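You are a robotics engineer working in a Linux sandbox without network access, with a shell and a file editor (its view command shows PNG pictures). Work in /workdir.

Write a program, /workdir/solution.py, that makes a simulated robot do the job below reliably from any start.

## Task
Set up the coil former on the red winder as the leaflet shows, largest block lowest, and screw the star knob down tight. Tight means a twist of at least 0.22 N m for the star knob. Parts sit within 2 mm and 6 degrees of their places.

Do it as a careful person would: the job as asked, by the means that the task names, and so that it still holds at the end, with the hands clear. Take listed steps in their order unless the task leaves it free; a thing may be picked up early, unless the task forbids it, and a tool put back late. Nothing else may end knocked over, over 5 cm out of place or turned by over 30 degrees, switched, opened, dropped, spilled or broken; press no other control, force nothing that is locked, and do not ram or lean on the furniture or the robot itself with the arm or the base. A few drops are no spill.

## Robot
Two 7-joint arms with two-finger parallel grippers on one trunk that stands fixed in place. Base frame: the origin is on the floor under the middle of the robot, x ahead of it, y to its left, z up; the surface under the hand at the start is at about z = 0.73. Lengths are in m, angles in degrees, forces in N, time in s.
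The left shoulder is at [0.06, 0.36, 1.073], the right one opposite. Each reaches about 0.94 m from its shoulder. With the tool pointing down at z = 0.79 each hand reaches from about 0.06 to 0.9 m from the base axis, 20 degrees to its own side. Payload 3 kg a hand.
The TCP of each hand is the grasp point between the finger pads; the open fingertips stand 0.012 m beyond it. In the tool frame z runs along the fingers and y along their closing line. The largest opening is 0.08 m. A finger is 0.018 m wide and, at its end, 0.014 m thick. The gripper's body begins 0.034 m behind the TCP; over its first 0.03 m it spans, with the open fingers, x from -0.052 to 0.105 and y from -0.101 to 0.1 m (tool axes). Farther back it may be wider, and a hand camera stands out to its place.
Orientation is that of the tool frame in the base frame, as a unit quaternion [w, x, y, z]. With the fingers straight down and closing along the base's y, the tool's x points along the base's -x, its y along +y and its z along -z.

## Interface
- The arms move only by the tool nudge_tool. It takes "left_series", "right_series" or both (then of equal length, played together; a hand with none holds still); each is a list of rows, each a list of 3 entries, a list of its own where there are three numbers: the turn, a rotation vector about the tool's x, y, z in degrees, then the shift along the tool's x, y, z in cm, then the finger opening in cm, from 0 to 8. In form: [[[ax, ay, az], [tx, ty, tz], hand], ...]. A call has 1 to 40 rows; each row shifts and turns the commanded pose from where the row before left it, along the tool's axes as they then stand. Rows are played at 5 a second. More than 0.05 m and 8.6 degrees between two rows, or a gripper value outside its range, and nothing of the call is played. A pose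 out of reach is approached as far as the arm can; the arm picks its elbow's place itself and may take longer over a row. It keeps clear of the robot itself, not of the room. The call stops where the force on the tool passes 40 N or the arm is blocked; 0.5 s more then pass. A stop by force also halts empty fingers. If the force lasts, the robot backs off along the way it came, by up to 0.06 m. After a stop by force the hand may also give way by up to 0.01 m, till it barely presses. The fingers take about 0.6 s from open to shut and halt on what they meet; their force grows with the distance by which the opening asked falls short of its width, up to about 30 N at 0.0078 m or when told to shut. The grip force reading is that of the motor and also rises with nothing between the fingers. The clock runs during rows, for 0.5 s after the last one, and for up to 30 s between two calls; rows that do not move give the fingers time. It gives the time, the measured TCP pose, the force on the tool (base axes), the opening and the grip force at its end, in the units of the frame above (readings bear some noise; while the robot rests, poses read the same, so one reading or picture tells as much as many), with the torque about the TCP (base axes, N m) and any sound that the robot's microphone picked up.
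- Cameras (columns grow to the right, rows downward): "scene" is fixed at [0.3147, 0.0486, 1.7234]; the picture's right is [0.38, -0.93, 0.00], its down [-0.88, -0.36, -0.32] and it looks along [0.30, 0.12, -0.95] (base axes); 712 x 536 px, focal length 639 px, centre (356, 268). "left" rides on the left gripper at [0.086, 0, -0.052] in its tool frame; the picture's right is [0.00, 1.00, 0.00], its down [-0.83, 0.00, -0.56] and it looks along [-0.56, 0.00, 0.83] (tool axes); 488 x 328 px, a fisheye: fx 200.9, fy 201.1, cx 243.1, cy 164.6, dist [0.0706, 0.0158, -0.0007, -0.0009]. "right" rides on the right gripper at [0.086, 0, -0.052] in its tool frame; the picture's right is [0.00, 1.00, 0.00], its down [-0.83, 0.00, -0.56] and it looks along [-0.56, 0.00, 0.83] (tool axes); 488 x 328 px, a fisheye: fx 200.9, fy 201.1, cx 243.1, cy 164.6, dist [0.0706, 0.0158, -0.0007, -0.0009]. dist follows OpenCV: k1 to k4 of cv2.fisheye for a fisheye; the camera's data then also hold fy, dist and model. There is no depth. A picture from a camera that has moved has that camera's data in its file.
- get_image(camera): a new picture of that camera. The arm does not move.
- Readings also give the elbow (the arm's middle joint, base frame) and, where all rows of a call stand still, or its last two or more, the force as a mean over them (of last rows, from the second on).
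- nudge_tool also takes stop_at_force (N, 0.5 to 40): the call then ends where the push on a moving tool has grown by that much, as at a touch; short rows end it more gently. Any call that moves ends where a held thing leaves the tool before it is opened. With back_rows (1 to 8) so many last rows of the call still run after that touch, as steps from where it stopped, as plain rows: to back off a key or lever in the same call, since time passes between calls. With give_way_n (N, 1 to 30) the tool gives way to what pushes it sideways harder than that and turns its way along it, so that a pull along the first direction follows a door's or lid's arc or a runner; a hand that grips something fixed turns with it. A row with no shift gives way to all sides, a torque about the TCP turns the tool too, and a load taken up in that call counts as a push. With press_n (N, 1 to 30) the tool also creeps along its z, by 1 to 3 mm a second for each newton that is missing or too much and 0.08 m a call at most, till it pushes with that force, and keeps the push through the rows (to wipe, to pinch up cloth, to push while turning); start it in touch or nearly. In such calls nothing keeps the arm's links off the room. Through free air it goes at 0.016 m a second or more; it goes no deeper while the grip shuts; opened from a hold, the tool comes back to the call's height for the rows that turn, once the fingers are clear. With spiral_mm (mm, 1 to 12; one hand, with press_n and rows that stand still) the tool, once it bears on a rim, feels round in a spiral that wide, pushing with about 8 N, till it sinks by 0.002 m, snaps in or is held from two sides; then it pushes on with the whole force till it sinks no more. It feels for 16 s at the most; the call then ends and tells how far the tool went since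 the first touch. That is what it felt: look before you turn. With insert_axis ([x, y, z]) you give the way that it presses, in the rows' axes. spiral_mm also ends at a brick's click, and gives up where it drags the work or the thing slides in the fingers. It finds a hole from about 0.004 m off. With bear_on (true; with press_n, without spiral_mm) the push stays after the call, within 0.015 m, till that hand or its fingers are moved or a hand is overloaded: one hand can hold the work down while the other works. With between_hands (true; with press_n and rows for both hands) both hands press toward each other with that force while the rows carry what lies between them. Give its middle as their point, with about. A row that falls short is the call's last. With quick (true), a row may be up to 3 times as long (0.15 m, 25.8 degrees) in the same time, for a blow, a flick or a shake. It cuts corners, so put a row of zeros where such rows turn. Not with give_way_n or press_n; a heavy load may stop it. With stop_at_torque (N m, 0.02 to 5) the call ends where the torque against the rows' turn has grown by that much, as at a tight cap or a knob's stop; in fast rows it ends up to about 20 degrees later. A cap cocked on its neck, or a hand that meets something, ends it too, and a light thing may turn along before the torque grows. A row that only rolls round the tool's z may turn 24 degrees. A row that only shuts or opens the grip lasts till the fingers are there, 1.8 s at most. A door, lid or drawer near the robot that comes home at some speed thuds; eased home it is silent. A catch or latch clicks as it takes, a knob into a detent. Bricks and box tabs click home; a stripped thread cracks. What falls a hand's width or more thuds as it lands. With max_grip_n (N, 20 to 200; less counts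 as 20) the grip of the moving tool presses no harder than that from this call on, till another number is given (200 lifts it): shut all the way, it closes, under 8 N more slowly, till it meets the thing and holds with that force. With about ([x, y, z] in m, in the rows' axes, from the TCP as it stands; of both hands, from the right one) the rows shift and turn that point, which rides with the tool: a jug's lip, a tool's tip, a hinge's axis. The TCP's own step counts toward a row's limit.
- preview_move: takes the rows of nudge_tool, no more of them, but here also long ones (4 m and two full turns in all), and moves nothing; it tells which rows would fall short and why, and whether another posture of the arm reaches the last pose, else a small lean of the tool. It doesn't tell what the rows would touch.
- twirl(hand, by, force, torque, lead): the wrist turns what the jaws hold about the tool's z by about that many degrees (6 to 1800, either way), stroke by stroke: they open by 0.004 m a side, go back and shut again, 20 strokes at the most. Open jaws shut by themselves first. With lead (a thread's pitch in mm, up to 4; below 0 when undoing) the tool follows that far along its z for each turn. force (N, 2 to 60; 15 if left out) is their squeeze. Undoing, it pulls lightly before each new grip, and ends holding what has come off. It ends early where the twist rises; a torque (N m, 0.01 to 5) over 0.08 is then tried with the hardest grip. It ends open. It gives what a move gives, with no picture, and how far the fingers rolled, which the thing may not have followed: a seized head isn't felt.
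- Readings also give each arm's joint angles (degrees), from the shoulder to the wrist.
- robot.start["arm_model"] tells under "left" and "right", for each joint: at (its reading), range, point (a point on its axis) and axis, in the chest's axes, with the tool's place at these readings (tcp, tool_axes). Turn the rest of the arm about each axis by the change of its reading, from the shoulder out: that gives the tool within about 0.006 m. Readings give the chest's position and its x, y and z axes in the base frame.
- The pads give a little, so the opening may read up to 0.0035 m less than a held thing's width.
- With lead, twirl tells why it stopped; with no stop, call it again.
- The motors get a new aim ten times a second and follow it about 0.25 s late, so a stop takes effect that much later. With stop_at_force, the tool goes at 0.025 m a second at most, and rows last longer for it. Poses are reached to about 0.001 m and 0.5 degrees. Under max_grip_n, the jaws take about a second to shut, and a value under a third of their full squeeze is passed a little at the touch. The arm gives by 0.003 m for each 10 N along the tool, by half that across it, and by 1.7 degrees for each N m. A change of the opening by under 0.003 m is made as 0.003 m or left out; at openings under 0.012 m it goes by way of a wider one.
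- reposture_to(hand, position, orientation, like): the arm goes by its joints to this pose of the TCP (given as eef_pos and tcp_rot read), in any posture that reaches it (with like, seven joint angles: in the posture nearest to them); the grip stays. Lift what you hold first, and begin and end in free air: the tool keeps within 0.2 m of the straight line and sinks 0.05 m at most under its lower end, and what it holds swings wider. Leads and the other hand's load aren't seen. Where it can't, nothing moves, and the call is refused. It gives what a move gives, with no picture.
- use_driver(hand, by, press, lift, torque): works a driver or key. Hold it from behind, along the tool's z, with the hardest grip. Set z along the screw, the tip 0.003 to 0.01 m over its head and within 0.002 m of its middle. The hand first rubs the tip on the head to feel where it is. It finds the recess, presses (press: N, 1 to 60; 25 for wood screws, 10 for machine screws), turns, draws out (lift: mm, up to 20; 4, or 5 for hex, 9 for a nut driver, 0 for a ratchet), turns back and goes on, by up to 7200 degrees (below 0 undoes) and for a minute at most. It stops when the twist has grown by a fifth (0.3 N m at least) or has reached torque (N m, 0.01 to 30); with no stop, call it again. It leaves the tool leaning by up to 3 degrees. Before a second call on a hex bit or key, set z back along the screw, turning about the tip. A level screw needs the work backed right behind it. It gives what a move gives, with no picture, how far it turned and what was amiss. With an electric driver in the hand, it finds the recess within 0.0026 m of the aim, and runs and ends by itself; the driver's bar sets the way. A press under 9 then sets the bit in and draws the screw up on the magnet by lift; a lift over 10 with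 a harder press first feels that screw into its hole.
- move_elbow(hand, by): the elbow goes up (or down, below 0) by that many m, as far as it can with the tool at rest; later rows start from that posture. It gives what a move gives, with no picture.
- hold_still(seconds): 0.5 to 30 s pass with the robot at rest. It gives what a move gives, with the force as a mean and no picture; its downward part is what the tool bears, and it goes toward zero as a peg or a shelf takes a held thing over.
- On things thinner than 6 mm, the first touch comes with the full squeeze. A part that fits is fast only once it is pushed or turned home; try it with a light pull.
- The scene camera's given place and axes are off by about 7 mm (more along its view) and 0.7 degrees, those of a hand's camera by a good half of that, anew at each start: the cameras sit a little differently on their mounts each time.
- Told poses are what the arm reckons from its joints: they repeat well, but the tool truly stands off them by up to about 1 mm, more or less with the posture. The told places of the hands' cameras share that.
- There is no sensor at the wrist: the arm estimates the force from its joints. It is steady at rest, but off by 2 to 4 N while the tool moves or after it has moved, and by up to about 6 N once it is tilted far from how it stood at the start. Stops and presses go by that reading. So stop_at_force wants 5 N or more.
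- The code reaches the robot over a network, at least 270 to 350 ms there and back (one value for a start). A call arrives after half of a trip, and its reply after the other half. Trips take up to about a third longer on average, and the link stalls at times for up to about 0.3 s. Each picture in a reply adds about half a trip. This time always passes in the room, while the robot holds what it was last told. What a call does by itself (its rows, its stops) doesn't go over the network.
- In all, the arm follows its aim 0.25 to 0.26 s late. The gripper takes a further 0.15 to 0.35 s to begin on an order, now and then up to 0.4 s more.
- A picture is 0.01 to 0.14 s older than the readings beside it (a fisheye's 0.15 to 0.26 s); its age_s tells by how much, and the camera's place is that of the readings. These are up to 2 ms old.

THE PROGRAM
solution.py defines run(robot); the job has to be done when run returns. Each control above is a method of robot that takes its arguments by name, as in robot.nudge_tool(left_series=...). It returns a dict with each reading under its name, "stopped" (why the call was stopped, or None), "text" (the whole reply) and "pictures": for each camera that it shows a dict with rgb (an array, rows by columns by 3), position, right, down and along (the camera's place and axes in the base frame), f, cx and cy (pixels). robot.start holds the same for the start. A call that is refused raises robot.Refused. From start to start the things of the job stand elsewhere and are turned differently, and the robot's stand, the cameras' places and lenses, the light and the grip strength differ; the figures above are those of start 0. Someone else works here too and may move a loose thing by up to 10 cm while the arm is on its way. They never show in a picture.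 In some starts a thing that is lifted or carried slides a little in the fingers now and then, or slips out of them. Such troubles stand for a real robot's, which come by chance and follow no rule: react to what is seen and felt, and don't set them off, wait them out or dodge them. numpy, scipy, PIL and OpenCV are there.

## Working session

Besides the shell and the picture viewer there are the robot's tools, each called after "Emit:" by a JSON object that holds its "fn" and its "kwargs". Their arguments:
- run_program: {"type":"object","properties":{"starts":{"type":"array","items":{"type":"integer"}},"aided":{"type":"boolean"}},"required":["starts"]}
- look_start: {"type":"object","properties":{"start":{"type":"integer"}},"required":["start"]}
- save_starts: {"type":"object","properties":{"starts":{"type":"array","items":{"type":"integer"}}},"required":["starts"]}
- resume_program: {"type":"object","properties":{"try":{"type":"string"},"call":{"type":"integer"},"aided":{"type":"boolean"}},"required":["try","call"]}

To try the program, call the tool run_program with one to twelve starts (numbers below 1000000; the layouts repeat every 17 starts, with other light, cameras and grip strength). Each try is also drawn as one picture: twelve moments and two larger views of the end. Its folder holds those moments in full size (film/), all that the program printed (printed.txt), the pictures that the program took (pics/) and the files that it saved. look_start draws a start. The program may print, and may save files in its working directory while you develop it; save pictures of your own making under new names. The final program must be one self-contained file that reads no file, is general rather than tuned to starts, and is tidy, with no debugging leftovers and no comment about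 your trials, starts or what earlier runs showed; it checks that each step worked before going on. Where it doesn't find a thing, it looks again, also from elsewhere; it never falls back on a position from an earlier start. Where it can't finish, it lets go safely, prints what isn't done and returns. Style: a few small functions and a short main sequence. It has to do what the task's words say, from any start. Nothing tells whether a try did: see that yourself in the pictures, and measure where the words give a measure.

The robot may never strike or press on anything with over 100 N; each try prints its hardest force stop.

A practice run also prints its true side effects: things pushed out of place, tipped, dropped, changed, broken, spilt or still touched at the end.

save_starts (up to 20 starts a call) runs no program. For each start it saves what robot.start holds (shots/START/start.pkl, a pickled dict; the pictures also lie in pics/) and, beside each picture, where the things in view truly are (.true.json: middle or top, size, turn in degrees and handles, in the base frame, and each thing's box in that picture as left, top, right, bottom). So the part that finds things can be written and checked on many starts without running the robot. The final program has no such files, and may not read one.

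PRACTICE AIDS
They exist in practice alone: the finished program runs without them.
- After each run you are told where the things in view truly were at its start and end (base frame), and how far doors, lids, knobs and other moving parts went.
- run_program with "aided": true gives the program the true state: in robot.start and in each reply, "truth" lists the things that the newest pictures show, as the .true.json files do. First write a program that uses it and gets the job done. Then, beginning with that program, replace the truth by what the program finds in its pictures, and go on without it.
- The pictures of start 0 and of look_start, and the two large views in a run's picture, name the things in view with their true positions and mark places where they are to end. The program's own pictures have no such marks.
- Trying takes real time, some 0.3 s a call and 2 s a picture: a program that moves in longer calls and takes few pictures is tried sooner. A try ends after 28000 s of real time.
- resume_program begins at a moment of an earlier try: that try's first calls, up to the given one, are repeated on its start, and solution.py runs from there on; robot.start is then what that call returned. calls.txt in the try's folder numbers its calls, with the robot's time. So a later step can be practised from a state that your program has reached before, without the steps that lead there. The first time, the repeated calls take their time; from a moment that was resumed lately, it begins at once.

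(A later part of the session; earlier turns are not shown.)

```bash
cd /workdir/dev && ls -la && cat build.sh && wc -l p*.py && ./build.sh final && wc -l ../solution.py
```

```text
total 150896
drwxr-xr-x 4 agent agent     4096 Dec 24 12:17 .
drwxr-xr-x 8 agent agent     4096 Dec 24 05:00 ..
-rw-r--r-- 1 agent agent     1017 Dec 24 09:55 a.txt
-rw-r--r-- 1 agent agent     3850 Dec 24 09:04 a0.txt
-rw-r--r-- 1 agent agent     4042 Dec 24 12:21 b.txt
-rw-r--r-- 1 agent agent     2145 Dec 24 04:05 base.py
-rwxr-xr-x 1 agent agent      316 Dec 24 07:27 build.sh
-rw-r--r-- 1 agent agent   256431 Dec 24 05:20 cases.pkl
-rw-r--r-- 1 agent agent     1298 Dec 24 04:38 collect.py
-rw-r--r-- 1 agent agent  1124437 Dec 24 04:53 det.pkl
-rw-r--r-- 1 agent agent      345 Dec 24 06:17 dr.py
-rw-r--r-- 1 agent agent 51963369 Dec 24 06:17 drops.pkl
-rw-r--r-- 1 agent agent     1135 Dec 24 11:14 drops.py
-rw-r--r-- 1 agent agent      722 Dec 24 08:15 drops2.py
-rw-r--r-- 1 agent agent      956 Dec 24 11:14 drops3.py
-rw-r--r-- 1 agent agent      659 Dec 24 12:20 e.py
-rw-r--r-- 1 agent agent      231 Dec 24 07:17 ed.py
-rw-r--r-- 1 agent agent      657 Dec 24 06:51 exp.py
-rw-r--r-- 1 agent agent    10670 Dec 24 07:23 fa.pkl
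-rw-r--r-- 1 agent agent     9861 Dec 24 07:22 fb.pkl
-rw-r--r-- 1 agent agent     2726 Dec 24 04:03 geo.py
-rw-r--r-- 1 agent agent      344 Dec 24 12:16 jl.py
-rw-r--r-- 1 agent agent  3576748 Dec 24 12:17 joints.pkl
drwxr-xr-x 2 agent agent     4096 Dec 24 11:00 k
-rw-r--r-- 1 agent agent     1054 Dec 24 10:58 kcollect.py
-rw-r--r-- 1 agent agent    29466 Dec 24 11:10 kres.pkl
-rw-r--r-- 1 agent agent     1358 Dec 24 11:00 kset.py
-rw-r--r-- 1 agent agent     1638 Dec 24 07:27 lint.py
-rw-r--r-- 1 agent agent      262 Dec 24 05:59 loads.py
-rw-r--r-- 1 agent agent 34187919 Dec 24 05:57 loadsA.pkl
-rw-r--r-- 1 agent agent 58748160 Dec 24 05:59 loadsB.pkl
-rw-r--r-- 1 agent agent   925970 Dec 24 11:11 m1.png
-rw-r--r-- 1 agent agent   831017 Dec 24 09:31 m2.png
-rw-r--r-- 1 agent agent  2252647 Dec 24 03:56 m3.png
-rw-r--r-- 1 agent agent      858 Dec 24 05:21 mkresume.py
-rw-r--r-- 1 agent agent      618 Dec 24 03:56 mont.py
-rw-r--r-- 1 agent agent     5630 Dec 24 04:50 mounts.pkl
-rw-r--r-- 1 agent agent      659 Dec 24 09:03 notes.py
-rw-r--r-- 1 agent agent     2587 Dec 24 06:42 off.py
drwxr-xr-x 3 agent agent     4096 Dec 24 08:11 old
-rw-r--r-- 1 agent agent    24084 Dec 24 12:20 p1_vision.py
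-rw-r--r-- 1 agent agent     5958 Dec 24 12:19 p2_hand.py
-rw-r--r-- 1 agent agent     9822 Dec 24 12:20 p3_bench.py
-rw-r--r-- 1 agent agent     9668 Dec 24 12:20 p4_plan.py
-rw-r--r-- 1 agent agent    10560 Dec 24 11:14 p5_steps.py
-rw-r--r-- 1 agent agent      781 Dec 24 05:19 replay.py
-rw-r--r-- 1 agent agent     3198 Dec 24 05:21 resume.py
-rw-r--r-- 1 agent agent      505 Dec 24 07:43 rp.py
-rw-r--r-- 1 agent agent      275 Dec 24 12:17 rt.py
-rw-r--r-- 1 agent agent    44440 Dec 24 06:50 scenes.pkl
-rw-r--r-- 1 agent agent    26238 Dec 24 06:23 scenes_old.pkl
-rw-r--r-- 1 agent agent     1577 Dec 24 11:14 shim.py
-rw-r--r-- 1 agent agent      616 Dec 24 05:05 show.py
-rw-r--r-- 1 agent agent    48891 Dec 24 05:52 solution_016.py
-rw-r--r-- 1 agent agent      718 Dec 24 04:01 t1.py
-rw-r--r-- 1 agent agent      574 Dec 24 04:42 t10.py
-rw-r--r-- 1 agent agent     1407 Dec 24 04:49 t11.py
-rw-r--r-- 1 agent agent     2249 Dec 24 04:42 t12.py
-rw-r--r-- 1 agent agent     2358 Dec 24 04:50 t13.py
-rw-r--r-- 1 agent agent     1007 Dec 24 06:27 t14.py
-rw-r--r-- 1 agent agent     1106 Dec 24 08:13 t15.py
-rw-r--r-- 1 agent agent      740 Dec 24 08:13 t15b.py
-rw-r--r-- 1 agent agent     1018 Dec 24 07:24 t15old.py
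-rw-r--r-- 1 agent agent      838 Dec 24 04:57 t16.py
-rw-r--r-- 1 agent agent      609 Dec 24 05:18 t17.py
-rw-r--r-- 1 agent agent      483 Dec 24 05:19 t18.py
-rw-r--r-- 1 agent agent      966 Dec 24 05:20 t19.py
-rw-r--r-- 1 agent agent     1420 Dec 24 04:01 t2.py
-rw-r--r-- 1 agent agent      656 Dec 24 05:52 t20.py
-rw-r--r-- 1 agent agent      960 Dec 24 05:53 t21.py
-rw-r--r-- 1 agent agent      360 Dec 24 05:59 t22.py
-rw-r--r-- 1 agent agent      926 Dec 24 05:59 t23.py
-rw-r--r-- 1 agent agent     1000 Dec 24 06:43 t24.py
-rw-r--r-- 1 agent agent      260 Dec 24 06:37 t25.py
-rw-r--r-- 1 agent agent     1540 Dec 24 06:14 t26.py
-rw-r--r-- 1 agent agent      654 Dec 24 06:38 t27.py
-rw-r--r-- 1 agent agent      381 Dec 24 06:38 t28.py
-rw-r--r-- 1 agent agent     1344 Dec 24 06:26 t29.py
-rw-r--r-- 1 agent agent      692 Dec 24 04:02 t3.py
-rw-r--r-- 1 agent agent      435 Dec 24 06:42 t30.py
-rw-r--r-- 1 agent agent      906 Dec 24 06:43 t31.py
-rw-r--r-- 1 agent agent      661 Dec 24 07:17 t32.py
-rw-r--r-- 1 agent agent      446 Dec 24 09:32 t33.py
-rw-r--r-- 1 agent agent      597 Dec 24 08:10 t34.py
-rw-r--r-- 1 agent agent      973 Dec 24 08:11 t35.py
-rw-r--r-- 1 agent agent      686 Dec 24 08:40 t36.py
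-rw-r--r-- 1 agent agent      616 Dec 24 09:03 t37.py
-rw-r--r-- 1 agent agent     1057 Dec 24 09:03 t38.py
-rw-r--r-- 1 agent agent     1476 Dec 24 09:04 t39.py
-rw-r--r-- 1 agent agent     3542 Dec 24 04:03 t4.py
-rw-r--r-- 1 agent agent      922 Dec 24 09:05 t40.py
-rw-r--r-- 1 agent agent      696 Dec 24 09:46 t41.py
-rw-r--r-- 1 agent agent      902 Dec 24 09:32 t42.py
-rw-r--r-- 1 agent agent      764 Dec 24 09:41 t43.py
-rw-r--r-- 1 agent agent      486 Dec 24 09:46 t44.py
-rw-r--r-- 1 agent agent      394 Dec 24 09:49 t45.py
-rw-r--r-- 1 agent agent      892 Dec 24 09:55 t46.py
-rw-r--r-- 1 agent agent      430 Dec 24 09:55 t47.py
-rw-r--r-- 1 agent agent      388 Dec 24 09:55 t48.py
-rw-r--r-- 1 agent agent      582 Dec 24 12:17 t49.py
-rw-r--r-- 1 agent agent      400 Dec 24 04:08 t5.py
-rw-r--r-- 1 agent agent      641 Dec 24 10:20 t50.py
-rw-r--r-- 1 agent agent     1204 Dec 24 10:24 t51.py
-rw-r--r-- 1 agent agent      514 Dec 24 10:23 t52.py
-rw-r--r-- 1 agent agent      589 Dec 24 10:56 t53.py
-rw-r--r-- 1 agent agent      879 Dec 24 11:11 t54.py
-rw-r--r-- 1 agent agent     1819 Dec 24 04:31 t6.py
-rw-r--r-- 1 agent agent     1767 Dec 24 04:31 t7.py
-rw-r--r-- 1 agent agent      451 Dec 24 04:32 t8.py
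-rw-r--r-- 1 agent agent      801 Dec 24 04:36 t9.py
-rw-r--r-- 1 agent agent     1087 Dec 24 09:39 top.py
-rw-r--r-- 1 agent agent      383 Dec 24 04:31 truth.py
#!/bin/bash
# dev build: with logging;  "build.sh final": tidy file without debug lines
cd /workdir/dev
if [ "$1" = final ]; then cat p[1-9]_*.py | grep -v '^ *debug(' > ../solution.py; else cat p[1-9]_*.py $1 shim.py > ../solution.py; fi
python3 -m py_compile ../solution.py && wc -l ../solution.py
python3 lint.py
  491 p1_vision.py
  128 p2_hand.py
  174 p3_bench.py
  162 p4_plan.py
  266 p5_steps.py
 1221 total
1210 ../solution.py
unused [] long []
1210 ../solution.py
```

```bash
cd /workdir && sed -n 1,500p solution.py
```

```text
"""Stacks the coil former on the red winder and screws the star knob tight.

Things are found by fitting their shapes to the hand cameras' pictures. Poses
are 4 x 4 matrices in the base frame; lengths are in m and angles in degrees.
"""
from collections import namedtuple
from contextlib import suppress
from functools import lru_cache
from itertools import product, takewhile
from operator import itemgetter

import cv2
import numpy as np
from numpy.linalg import inv, norm
from scipy.spatial.transform import Rotation

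TABLE_ABOUT = 0.73
RIB, FACEPLATE, PIN_TOP, STUD_TOP = 0.014, 0.072, 0.132, 0.146  # over the table
TRAVEL = STUD_TOP + 0.05  # height of the TCP at which a load clears everything
FINGERTIP, WIDEST = 0.0126, 0.08
UPPER_ARM, FOREARM = 0.327, 0.393
FOLDED, STRETCHED = 0.21, 0.711  # from shoulder to wrist, a little short of the elbow's stops
SPIRAL_TRAVEL = 0.08
THREAD_MM = 1.25
TIGHT_NM, AIM_NM = 0.22, 0.4
SURE, LIKELY = 0.64, 0.52  # least scores of a fit: for a thing found anew, and for one where it is expected
OVERTURNED = 42  # a tilt from which a thing has to be set upright first
NEAR_RIGHT, FAR_LEFT = (0.26, -0.65), (1.25, 0.75)  # corners of the area that is searched
LOOKOUTS = [(0.5, 0.35), (0.5, 0.1), (0.48, -0.12), (0.7, -0.15), (0.7, 0.45), (0.35, -0.3)]

# How far a pose may be from its guess: shifts and turns in the thing's own axes.
LYING = np.array([0.005, 0.005, 0.0003, 0.3, 0.3, 8])
TUMBLED = np.array([0.008, 0.008, 0.008, 18, 14, 14])
LEANING = np.array([0.02, 0.008, 0.008, 2, 4, 4])
HELD = np.array([0.005, 0.002, 0.003, 3, 6, 6])
THREADED = np.array([0.001, 0.001, 0.003, 1.5, 1.5, 6])
BOLTED = np.array([0.01, 0.01, 0.01, 0.02, 0.02, 5])
MOUNTED = np.array([0.004, 0.004, 0.004, 0.5, 0.5, 0.5])

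first = itemgetter(0)


class Unfinished(Exception):
    """The job cannot be taken any further."""


class Setback(Exception):
    """A step went wrong, and can be tried again after a fresh look."""


# ---------------------------------------------------------------- geometry

def frame(place=(0, 0, 0), turn=(0, 0, 0)):
    """Pose, or stack of poses, from a place and a rotation vector."""
    place, turn = np.broadcast_arrays(np.array(place, float), np.array(turn, float))
    pose = np.tile(np.eye(4), place.shape[:-1] + (1, 1))
    pose[..., :3, :3] = Rotation.from_rotvec(turn.copy(), degrees=True).as_matrix()
    pose[..., :3, 3] = place
    return pose


def spin(x=0, y=0, z=0):
    return frame(turn=(x, y, z))


def shift(x=0, y=0, z=0):
    return frame((x, y, z))


def turn_of(pose):
    return Rotation.from_matrix(pose[:3, :3]).as_rotvec(degrees=True)


def yaw_of(pose):
    return np.degrees(np.arctan2(pose[1, 0], pose[0, 0]))


def tilt_of(pose):
    return np.degrees(np.arccos(np.clip(pose[2, 2], -1, 1)))


def apart(a, b):
    return norm(a[:3, 3] - b[:3, 3])


def placed(pose, points):
    return points @ np.swapaxes(pose[..., :3, :3], -1, -2) + pose[..., None, :3, 3]


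STILL, DOWN = np.eye(4), spin(y=180)


def at_height(pose, z):
    return shift(z=z - pose[2, 3]) @ pose


def tool_at(place, yaw=0, pitch=0, roll=0):
    """Tool pose with the fingers down; pitch raises the hand's camera."""
    return frame(place, (0, 0, yaw)) @ DOWN @ spin(y=pitch) @ spin(x=roll)


Slab = namedtuple("Slab", "length width low high x y radius", defaults=(0, 0, 0))


def gap(solids, points, rising=True):
    """Least distance of points from the (slabs, pose); with rising, on their way up as well."""
    least = 1.0
    for slabs, pose in solids:
        x, y, z = placed(inv(pose), points).T
        for s in slabs:
            dx, dy = abs(x - s.x) - s.length / 2 + s.radius, abs(y - s.y) - s.width / 2 + s.radius
            side = np.where((dx > 0) & (dy > 0), np.sqrt(dx * dx + dy * dy), np.maximum(dx, dy)) - s.radius
            over = z - s.high if rising else np.maximum(z - s.high, s.low - z)
            least = min(least, np.maximum(side, over).min())
    return least


def hidden(solids, points, eye):
    """Which points have one of the (slabs, pose) between them and the eye."""
    out = np.zeros(len(points), bool)
    for slabs, pose in solids:
        local = placed(inv(pose), points).T
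        way = placed(inv(pose), eye[None]).T - local + 1e-9
        for s in slabs:
            a = (np.c_[[s.x - s.length / 2, s.y - s.width / 2, s.low]] - local) / way
            b = (np.c_[[s.x + s.length / 2, s.y + s.width / 2, s.high]] - local) / way
            enter, leave = np.minimum(a, b).max(0), np.maximum(a, b).min(0)
            out |= (enter > 1e-3) & (enter < np.minimum(leave, 1))
    return out


# ------------------------------------------------------------------ shapes

def stadium(length, width):
    angle = np.radians(np.linspace(-90, 90, 9))
    end = np.c_[length - width + width * np.cos(angle), width * np.sin(angle)] / 2
    return np.r_[end, -end]


def rectangle(length, width):
    return np.array([[1, -1], [1, 1], [-1, 1], [-1, -1]]) * [length / 2, width / 2]


def circle(radius, centre=(0, 0), lobes=0.0, corners=12):
    angle = np.arange(corners) * 2 * np.pi / corners
    radii = radius / np.cos(np.pi / corners) + lobes * np.cos(5 * angle)
    return np.c_[radii * np.cos(angle), radii * np.sin(angle)] + centre


def rim(outline, z, wall=0.0, spacing=0.005):
    """Edge samples: point, outward normal, and height of the wall's other rim."""
    rows = []
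    for a, b in zip(outline, np.roll(outline, -1, 0)):
        count, (dx, dy) = int(norm(b - a) / spacing) + 1, (b - a) / norm(b - a)
        rows += [[*(a + (b - a) * (i + 0.5) / count), z, dy, -dx, 0, wall] for i in range(count)]
    return np.array(rows)


def prism(outline, low, high):
    return np.r_[rim(outline, high, low - high), rim(outline, low, high - low)]


def colour_probes(outline, low, high, margin, count=30):
    """Points just inside an outline and, to go with each, points just outside its two rims."""
    ring = rim(outline, 0)
    ring = ring[np.linspace(0, len(ring), count, endpoint=False).astype(int)]
    return [ring[:, :3] + [0, 0, z] + out * (margin * ring[:, 3:6] + [0, 0, 0.0012 * up])
            for out in (-1, 1) for z, up in ((low, -1), (high, 1))]


class Shape:
    """A thing's colour, visible edges and bulk, in its own axes."""

    def __init__(self, name, colour, outline, low, high, slabs, details=(), probes=None):
        self.name, self.colour, self.slabs, self.top = name, colour, slabs, high
        self.length, self.width = np.ptp(outline, axis=0).tolist()
        self.bottom = min(s.low for s in slabs)
        self.edges = np.vstack([prism(outline, low, high), *details])
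        self.hull = self.edges[:, :3]
        self.probes = np.vstack(probes or colour_probes(outline, low, high, max(0.002, self.width / 30)))


def knob_probes():
    """The knob is black from its hub to its top, except for the brass bush there."""
    body, hub, under, bush = (rim(circle(radius, corners=30), z)[:, :3] for radius, z in (
        (0.0125, 0.009), (0.008, -0.009), (0.012, -0.0135), (0.0054, 0.0115)))
    *_, low, high = colour_probes(circle(0.017, lobes=0.002, corners=30), -0.003, 0.0125, 0.002)
    deep = body.copy()
    deep[::6], low[::3], high[::3] = hub[::6], under[::3], bush[::3]
    return [deep, body, low, high]


def holed_part(name, colour, length, width, height):
    top = height / 2
    holes = [rim(circle(r, (x, 0)), top) for x, r in ((-0.024, 0.0036), (0, 0.0045), (0.024, 0.0036))]
    slab = Slab(length, width, -top, top, radius=width / 2)
    return Shape(name, colour, stadium(length, width), -top, top, [slab], holes)


STACK = [holed_part("large block", "wood", 0.112, 0.044, 0.016),
         holed_part("first divider", "brown", 0.128, 0.058, 0.004),
         holed_part("medium block", "wood", 0.094, 0.036, 0.016),
         holed_part("second divider", "brown", 0.128, 0.058, 0.004),
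         holed_part("small block", "wood", 0.076, 0.028, 0.016),
         holed_part("cheek plate", "pale", 0.128, 0.058, 0.006)]
KNOB = Shape("star knob", "black", circle(0.017, lobes=0.0022, corners=40), 0, 0.0095,
             [Slab(0.034, 0.034, 0, 0.0095, radius=0.013), Slab(0.02, 0.02, -0.0115, 0.0115, radius=0.01)],
             [prism(circle(0.01), -0.0115, -0.002), rim(circle(0.015, lobes=0.0022, corners=25), 0.0115),
              rim(circle(0.0066, corners=24), 0.0115), rim(circle(0.004, corners=16), 0.0115),
              rim(circle(0.004, corners=16), -0.0116, 1e-4)], knob_probes())
WINDER = Shape("winder", "pale", stadium(0.128, 0.058), FACEPLATE - 0.006, FACEPLATE,
               [Slab(0.124, 0.104, -0.01, 0.008), Slab(0.088, 0.072, 0, 0.06),  # base, housing
                Slab(0.114, 0.094, 0, 0.0125),  # bolt heads
                Slab(0.128, 0.058, FACEPLATE - 0.006, FACEPLATE, radius=0.029),
                Slab(0.056, 0.01, FACEPLATE, PIN_TOP), Slab(0.012, 0.012, FACEPLATE, STUD_TOP),
                Slab(0.008, 0.03, 0.035, 0.043, 0, 0.05),  # crank: shaft, arm, handle
                Slab(0.058, 0.008, 0.024, 0.043, 0.025, 0.062),
                Slab(0.016, 0.042, 0.019, 0.036, 0.052, 0.083)],
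               [prism(rectangle(0.1238, 0.104), 0.0015, 0.008),
                *(rim(circle(0.00485, bolt), 0.0129) for bolt in rectangle(0.104, 0.084))])
LEAFLET = Shape("leaflet", "pale", rectangle(0.42, 0.3), -0.001, 0,
                [Slab(0.44, 0.32, -0.1, 0.008)])
RACK = [Slab(0.1, 0.028, 0, RIB, 0, y) for y in (-0.09, 0, 0.09)]  # the ribs under the three plates
BOARD = Slab(0.1, 0.224, -0.01, 0.007)


def level_poses(shape):
    """The ways a thing rests undisturbed over a point of the table."""
    if shape is LEAFLET:
        return [shift(z=0.007) @ spin(x=60) @ shift(y=shape.width / 2)]
    upright = shift(z=-shape.bottom)
    return [upright, upright @ (DOWN if shape is KNOB else shift(z=RIB))]


def fallen_poses(shape):
    """The ways a thing may come to rest over a point after a fall."""
    if shape is KNOB:
        tipped = [frame((0, 0, z), (0, 0, half)) @ spin(y=tilt) for half in (0, 180)
                  for tilt, z in ((-50, 0.0145), (-90, 0.0165), (90, 0.018))]
    else:
        tipped = [shift(z=shape.width / 2) @ spin(x=tilt) for tilt in (-90, -60, 60, 90)]
    return [*level_poses(shape), shift(z=1.5 * RIB - shape.bottom), *tipped]


def hand_slabs(opening):
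    """The gripper in tool axes; its camera sees the first five slabs."""
    fingers = [slab for side in (1, -1) for slab in (
        Slab(0.019, 0.014, -0.012, FINGERTIP, 0, side * (opening / 2 + 0.007)),
        Slab(0.021, 0.024, -0.034, -0.008, 0, side * (opening / 2 + 0.016)))]
    return fingers + [Slab(0.042, 0.206, -0.06, -0.034), Slab(0.064, 0.208, -0.15, -0.06),
                      Slab(0.11, 0.11, -0.28, -0.1), Slab(0.026, 0.08, -0.115, -0.055, -0.04),
                      Slab(0.05, 0.016, -0.115, -0.06, 0.055), Slab(0.04, 0.03, -0.085, -0.037, 0.092)]


@lru_cache
def hand_points(opening):
    points = []
    for s in hand_slabs(opening):
        spans = [(s.x - s.length / 2, s.x + s.length / 2), (s.y - s.width / 2, s.y + s.width / 2),
                 (s.low, s.high)]
        spacing = 0.009 if s.high > -0.05 else 0.02
        grid = np.array(list(product(*(np.linspace(a, b, int((b - a) / spacing) + 2) for a, b in spans))))
        points.append(grid[((grid == grid.min(0)) | (grid == grid.max(0))).any(1)])
    return np.vstack(points)


# The drum of the wrist joint, in tool axes with x turned toward the elbow.
WRIST = placed(shift(0.088, 0, -0.207) @ spin(x=90), np.array(
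    [[*point, z] for z in np.linspace(-0.06, 0.13, 9) for point in (*circle(0.05), *circle(0.022))]))


# ------------------------------------------------------------------ vision

def colour_masks(rgb):
    """Sorts pixels by their colour relative to the green mat."""
    logs = np.log(cv2.GaussianBlur(rgb, (0, 0), 0.7) + 8)
    tones = np.dstack([logs[..., 0] - logs[..., 1], logs[..., 2] - logs[..., 1], logs.mean(2)])
    lit = cv2.blur(tones, (7, 7))[tones[..., 2] > 4]
    redness = lit[:, 0] + lit[:, 1] / 2
    tones -= np.median(lit[redness < np.percentile(redness, 30)], axis=0)
    contrast = norm(tones[..., :2], axis=2)
    red, blue, light = np.moveaxis(tones - [0.115, 0.055, 0], 2, 0)  # from grey
    hue = np.degrees(np.arctan2(-blue, red))
    green = (red < -0.055) | ((red < -0.03) & (blue < -0.03))
    dull = green | (np.hypot(red, blue) < np.interp(light, (-1, -0.6), (0.23, 0.12)))
    vivid = ~dull & (contrast > 0.55 * cv2.dilate(contrast, np.ones((5, 5))))
    shade = cv2.blur(light * green, (41, 41)) / (cv2.blur(1.0 * green, (41, 41)) + 0.05)
    return {"mat": green, "pale": dull & ~green & (light > -0.55),
            "black": dull & (light - shade < np.minimum(1.5 * (red + blue) - 0.1, -0.2)),
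            "red": vivid & (abs(hue) < 9), "brown": vivid & (hue > 9) & (hue < 43),
            "wood": vivid & (hue > 43) & (hue < 100)}


class View:
    """A hand camera's picture, with the state of that hand."""

    def __init__(self, picture, mount, tool, opening):
        self.masks = colour_masks(np.float32(picture["rgb"]))
        self.rgb = np.float32(picture["rgb"] * (125 / np.median(picture["rgb"])))
        self.mount, self.tool = mount, tool
        self.hand = (hand_slabs(opening)[:5], tool)
        axes = Rotation.from_matrix(np.c_[picture["right"], picture["down"], picture["along"]])
        self.told = frame(picture["position"], axes.as_rotvec(degrees=True))
        self.focal = np.array([picture["f"], picture["fy"]])
        self.centre = np.array([picture["cx"], picture["cy"]])
        self.lens = [*picture["dist"][::-1], 1]

    @property
    def camera(self):
        return self.told @ self.mount

    def pixels(self, points, correction=np.eye(4)):
        local = placed(inv(self.camera @ correction), points)
        side = np.hypot(local[..., :1], local[..., 1:2]) + 1e-12
        angle = np.minimum(np.arctan2(side, local[..., 2:]), 1.6)
        return local[..., :2] / side * angle * np.polyval(self.lens, angle ** 2) * self.focal + self.centre

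    def points(self, pixels, z):
        """Where the pixels' rays come down to the height z."""
        flat = (pixels - self.centre) / self.focal + 1e-9
        side, angles = norm(flat, axis=1, keepdims=True), np.linspace(0, 1.5, 200)
        angle = np.interp(side, angles * np.polyval(self.lens, angles ** 2), angles)
        rays = np.c_[flat / side * np.sin(angle), np.cos(angle)] @ self.camera[:3, :3].T
        return self.camera[:3, 3] + rays * abs(self.camera[2, 3] - z) / np.maximum(-rays[:, 2:], 0.05)

    def covers(self, pixels):
        off = pixels - self.centre
        return (abs(off[..., 1]) < self.rgb.shape[0] / 2 - 5) & (norm(off, axis=-1) < 0.475 * self.rgb.shape[1])

    def share(self, colour, points):
        """The share of the points that show that colour."""
        return read(np.float32(self.masks[colour]), self.pixels(points)[None]).mean()

    def patch(self, colour, z):
        """Area and place, at the height z, of the largest patch of that colour."""
        *_, stats, middles = cv2.connectedComponentsWithStats(cv2.erode(np.uint8(self.masks[colour]), None))
        stats[0] = 0
        return max(zip(stats[:, cv2.CC_STAT_AREA], self.points(middles, z)), key=first)

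    def evidence(self, colour, solids, z):
        """Per pixel: 1 for that colour, -1 for another, 0 where the height z is out of sight."""
        grid = np.dstack(np.meshgrid(*(np.arange(1.5, n, 4) for n in self.rgb.shape[1::-1])))
        blocked = hidden([self.hand, *solids], self.points(grid.reshape(-1, 2), z), self.camera[:3, 3])
        clear = np.float32(self.covers(grid) & ~blocked.reshape(grid.shape[:2]))
        return (cv2.resize(clear, self.rgb.shape[1::-1]) > 0.9) * np.float32(2 * self.masks[colour] - 1)


def read(image, pixels, mode=cv2.INTER_LINEAR):
    return cv2.remap(image, np.float32(pixels), None, mode)


def match(shape, poses, sights):
    """How well the shape at each pose fits the colours in (view, evidence); 1 at best."""
    total = seen = 0
    for view, evidence in sights:
        values = read(evidence, view.pixels(placed(poses, shape.probes))).reshape(len(poses), 2, 2, -1)
        inside, outside = values.min(2).swapaxes(0, 1)
        weight = abs(inside * outside) > 0
        total, seen = total + (weight * (inside - outside)).mean(1) / 2, seen + weight.mean(1)
    return total / np.maximum(seen, 0.6)


def climb(shape, guesses, spread, sights):
    """Random local search, from the best of the guesses, for the best colour match."""
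    guess = guesses[match(shape, guesses, sights).argmax()]
    random, best = np.random.default_rng(0), np.zeros((1, 6))
    for scale in (1, 1, 0.7, 0.5, 0.35, 0.2, 0.1):
        trials = np.r_[best, np.resize(best, (320, 6)) + random.normal(size=(320, 6)) * scale]
        poses = guess @ frame(*np.hsplit(trials * spread, 2))
        order = np.argsort(0.003 * (trials ** 2).sum(1) - match(shape, poses, sights))
        best = trials[order[:8]]
    return poses[order[0]]


Edges = namedtuple("Edges", "local found across strength vagueness")


def find_edges(view, shape, pose, solids, reach):
    """Pairs the visible edge samples with the picture's edges within reach of them."""
    eye = view.camera[:3, 3]
    local, outward, wall = shape.edges[:, :3], shape.edges[:, 3:6], shape.edges[:, 6]
    sight = placed(inv(pose), eye[None]) - local
    wall_seen = (wall != 0) & ((sight * outward).sum(1) > 0)
    pixels, ahead, twin = (view.pixels(placed(pose, local + step)) for step in (
        0, 1e-4 * np.cross([0, 0, 1], outward), np.outer(wall, [0, 0, 1])))
    across = (ahead - pixels)[:, ::-1] * [1, -1] / norm(ahead - pixels, axis=1, keepdims=True)
    # Two rims that are too close to tell apart count as one vague edge between them.
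    between = abs(((twin - pixels) * across).sum(1))
    merged = wall_seen & (between < 3.5)
    local = local + np.outer(merged * wall / 2, [0, 0, 1])
    pixels = view.pixels(placed(pose, local))
    seen = (wall_seen | ((sight[:, 2] > 0) == (wall <= 0))) & view.covers(pixels)
    seen &= ~hidden([view.hand, (shape.slabs, pose), *solids], placed(pose, local), eye)

    span = max(reach * view.focal[0] / norm(sight, axis=1).mean(), 1.2 + reach * 600)
    steps = np.arange(-span - 1, span + 1, 0.25)
    profile = read(view.rgb, pixels[:, None] + across[:, None] * steps[:, None], cv2.INTER_CUBIC)
    slope, steps = norm(profile[:, 4:] - profile[:, :-4], axis=2), steps[3:-3]
    before, here, after = slope[:, :-2], slope[:, 1:-1], slope[:, 2:]
    peaks = here * (here >= before) * (here > after)
    best = np.arange(len(peaks)), (peaks * np.exp(-(steps / span) ** 2)).argmax(1)
    finer = (before - after)[best] / ((before - 2 * here + after)[best] - 1e-6) / 8
    found = pixels + across * (steps[best[1]] + finer.clip(-0.2, 0.2))[:, None]
    strength, vagueness = ((peaks[best] - 4) / 20).clip(0, 1), 0.3 + merged * between / 3
    return Edges(*(values[seen] for values in (local, found, across, strength, vagueness)))


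def fit(shape, guess, pose, spread, views, solids, calibrate=False):
    """Fits the shape's edges, and with calibrate the camera's place on its mount as well.

    Returns the pose and the share of the visible edges that the pictures bear out.
    """
    def misses(x):
        moved, correction = guess @ frame(x[:, :3], x[:, 3:6]), frame(x[:, 6:9], x[:, 9:])
        return np.hstack([((view.pixels(placed(moved, e.local), correction) - e.found) * e.across).sum(2)
                          for view, e in zip(views, edges)])

    scale, off = np.r_[spread, MOUNTED * calibrate] + 1e-12, inv(guess) @ pose
    x = np.r_[off[:3, 3], turn_of(off), np.zeros(6)]
    for reach in (0.003, 0.002, 0.001, 0.0005, 0.0005):
        edges = [find_edges(view, shape, pose, solids, reach) for view in views]
        *_, strength, vagueness = map(np.concatenate, zip(*edges))
        for _ in range(3):
            miss, *nudged = misses(x + 0.01 * np.r_[np.zeros((1, 12)), np.diag(scale)]) / vagueness
            trust = strength / np.hypot(1, miss / (1 + 1000 * reach))
            slopes = (nudged - miss) / 0.01 * trust
            x -= scale * np.linalg.solve(slopes @ slopes.T + 9 * np.eye(12), slopes @ (miss * trust) + 9 * x / scale)
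        pose = guess @ frame(x[:3], x[3:6])
        views[0].mount[:], x[6:] = views[0].mount @ frame(x[6:9], x[9:]), 0
    return pose, np.exp(-(miss / 2.8) ** 2) @ np.sqrt(strength) / max(len(miss), 20)


def showing(shape, pose, sights):
    """The three nearest sights in which the shape at that pose would show."""
    shares = [abs(read(evidence, view.pixels(placed(pose, shape.probes))[None])).mean() for view, evidence in sights]
    plain = [sight for sight, share in zip(sights, shares) if share > (0.2 if shape is LEAFLET else 0.45)]
    return sorted(plain, key=lambda sight: apart(sight[0].camera, pose))[:3]


def locate(shape, guess, spread, sights, solids, tries=1):
    """The shape's best pose near the guess, as (score, pose); the right thing scores over SURE."""
    def scored(start):
        pose, support = fit(shape, guess, start, spread, [view for view, _ in sights], solids)
        return (2 * support + match(shape, pose[None], sights)[0]) / 3, pose

    best = scored(climb(shape, guess[None], spread, sights))
    for n, nudge in enumerate(np.random.default_rng(0).normal(0, spread / 3, (tries - 1, 6))):
        nudge = frame(nudge[:3], nudge[3:])
        # Colours mislead where the background is alike, so some fits start without them.
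        starts = guess @ shift(*(3 * nudge[:3, 3] * (n > 0))), climb(shape, best[1][None] @ nudge, spread / 3, sights)
        best = max(best, *map(scored, starts), key=first)
    return best


def candidates(shape, sight, table, rests):
    """The few best places anywhere in a (view, evidence) for each resting pose of the shape."""
    view, evidence = sight
    dense = cv2.blur(np.float32(evidence > 0), (5, 5)) > (0.3 if shape is KNOB else 0.6)
    cell = 0.02 if shape is LEAFLET else 0.006
    yaws = np.arange(-180, 0, 18 if shape is KNOB else 12)
    for rest in rests:
        spots = view.points(np.argwhere(dense)[:, ::-1], table + rest[2, 3] + shape.top)[:, :2]
        spots = spots[(norm(spots - view.camera[:2, 3], axis=1) < 0.75) & (spots > NEAR_RIGHT).all(1)
                      & (spots < FAR_LEFT).all(1)]
        spots = np.unique(np.round(spots / cell), axis=0)[:30000] * cell
        if len(spots):
            places = frame(np.c_[spots, np.full(len(spots), table)])
            places = places[np.argsort(-match(shape, places @ spin(z=-90) @ rest, [sight]))[:1000]]
            poses = np.concatenate([places @ spin(z=yaw) @ rest for yaw in yaws])
            scores = match(shape, poses, [sight])
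            for _ in range(3):
                if scores.max() > 0.35:
                    yield scores.max(), poses[scores.argmax()]
                    scores[norm(poses[:, :3, 3] - poses[scores.argmax(), :3, 3], axis=1) < shape.width] = 0


def calibrate(shape, spot, spread, views, solids):
    """From views all round a thing near the spot, fits the camera's place and the thing's pose."""
    sights = [(view, view.evidence(shape.colour, solids, spot[2] + shape.top)) for view in views]
    near, mount = np.arange(-0.06, 0.06, 0.008), views[0].mount
    mount[:] = STILL
    places = frame([spot + [x, y, 0] for x, y in product(near, near)])
    pose = climb(shape, np.concatenate([places @ spin(z=yaw) for yaw in range(-180, 0, 12)]), spread, sights)
    # A camera off its place sees the thing displaced, in a direction that turns with the hand.
    seeming = np.hstack([climb(shape, pose[None], LYING, [sight])[:2, 3] for sight in sights])
    effects = np.vstack([np.c_[np.eye(2), -view.camera[:2, :3]] for view in views])
    pose[:2, 3], mount[:3, 3] = np.split(np.linalg.lstsq(effects, seeming, rcond=0.2)[0], [2])
    pose = climb(shape, pose[None], spread / 3, sights)
    for _ in range(2):
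        pose, support = fit(shape, at_height(pose, spot[2]), pose, spread, views, solids, calibrate=True)
    return pose, support


# ------------------------------------------------------------------- hands

class Hand:
    """One arm with its gripper and camera."""

    def __init__(self, robot, name):
        self.robot, self.name, self.reply = robot, name, robot.start
```

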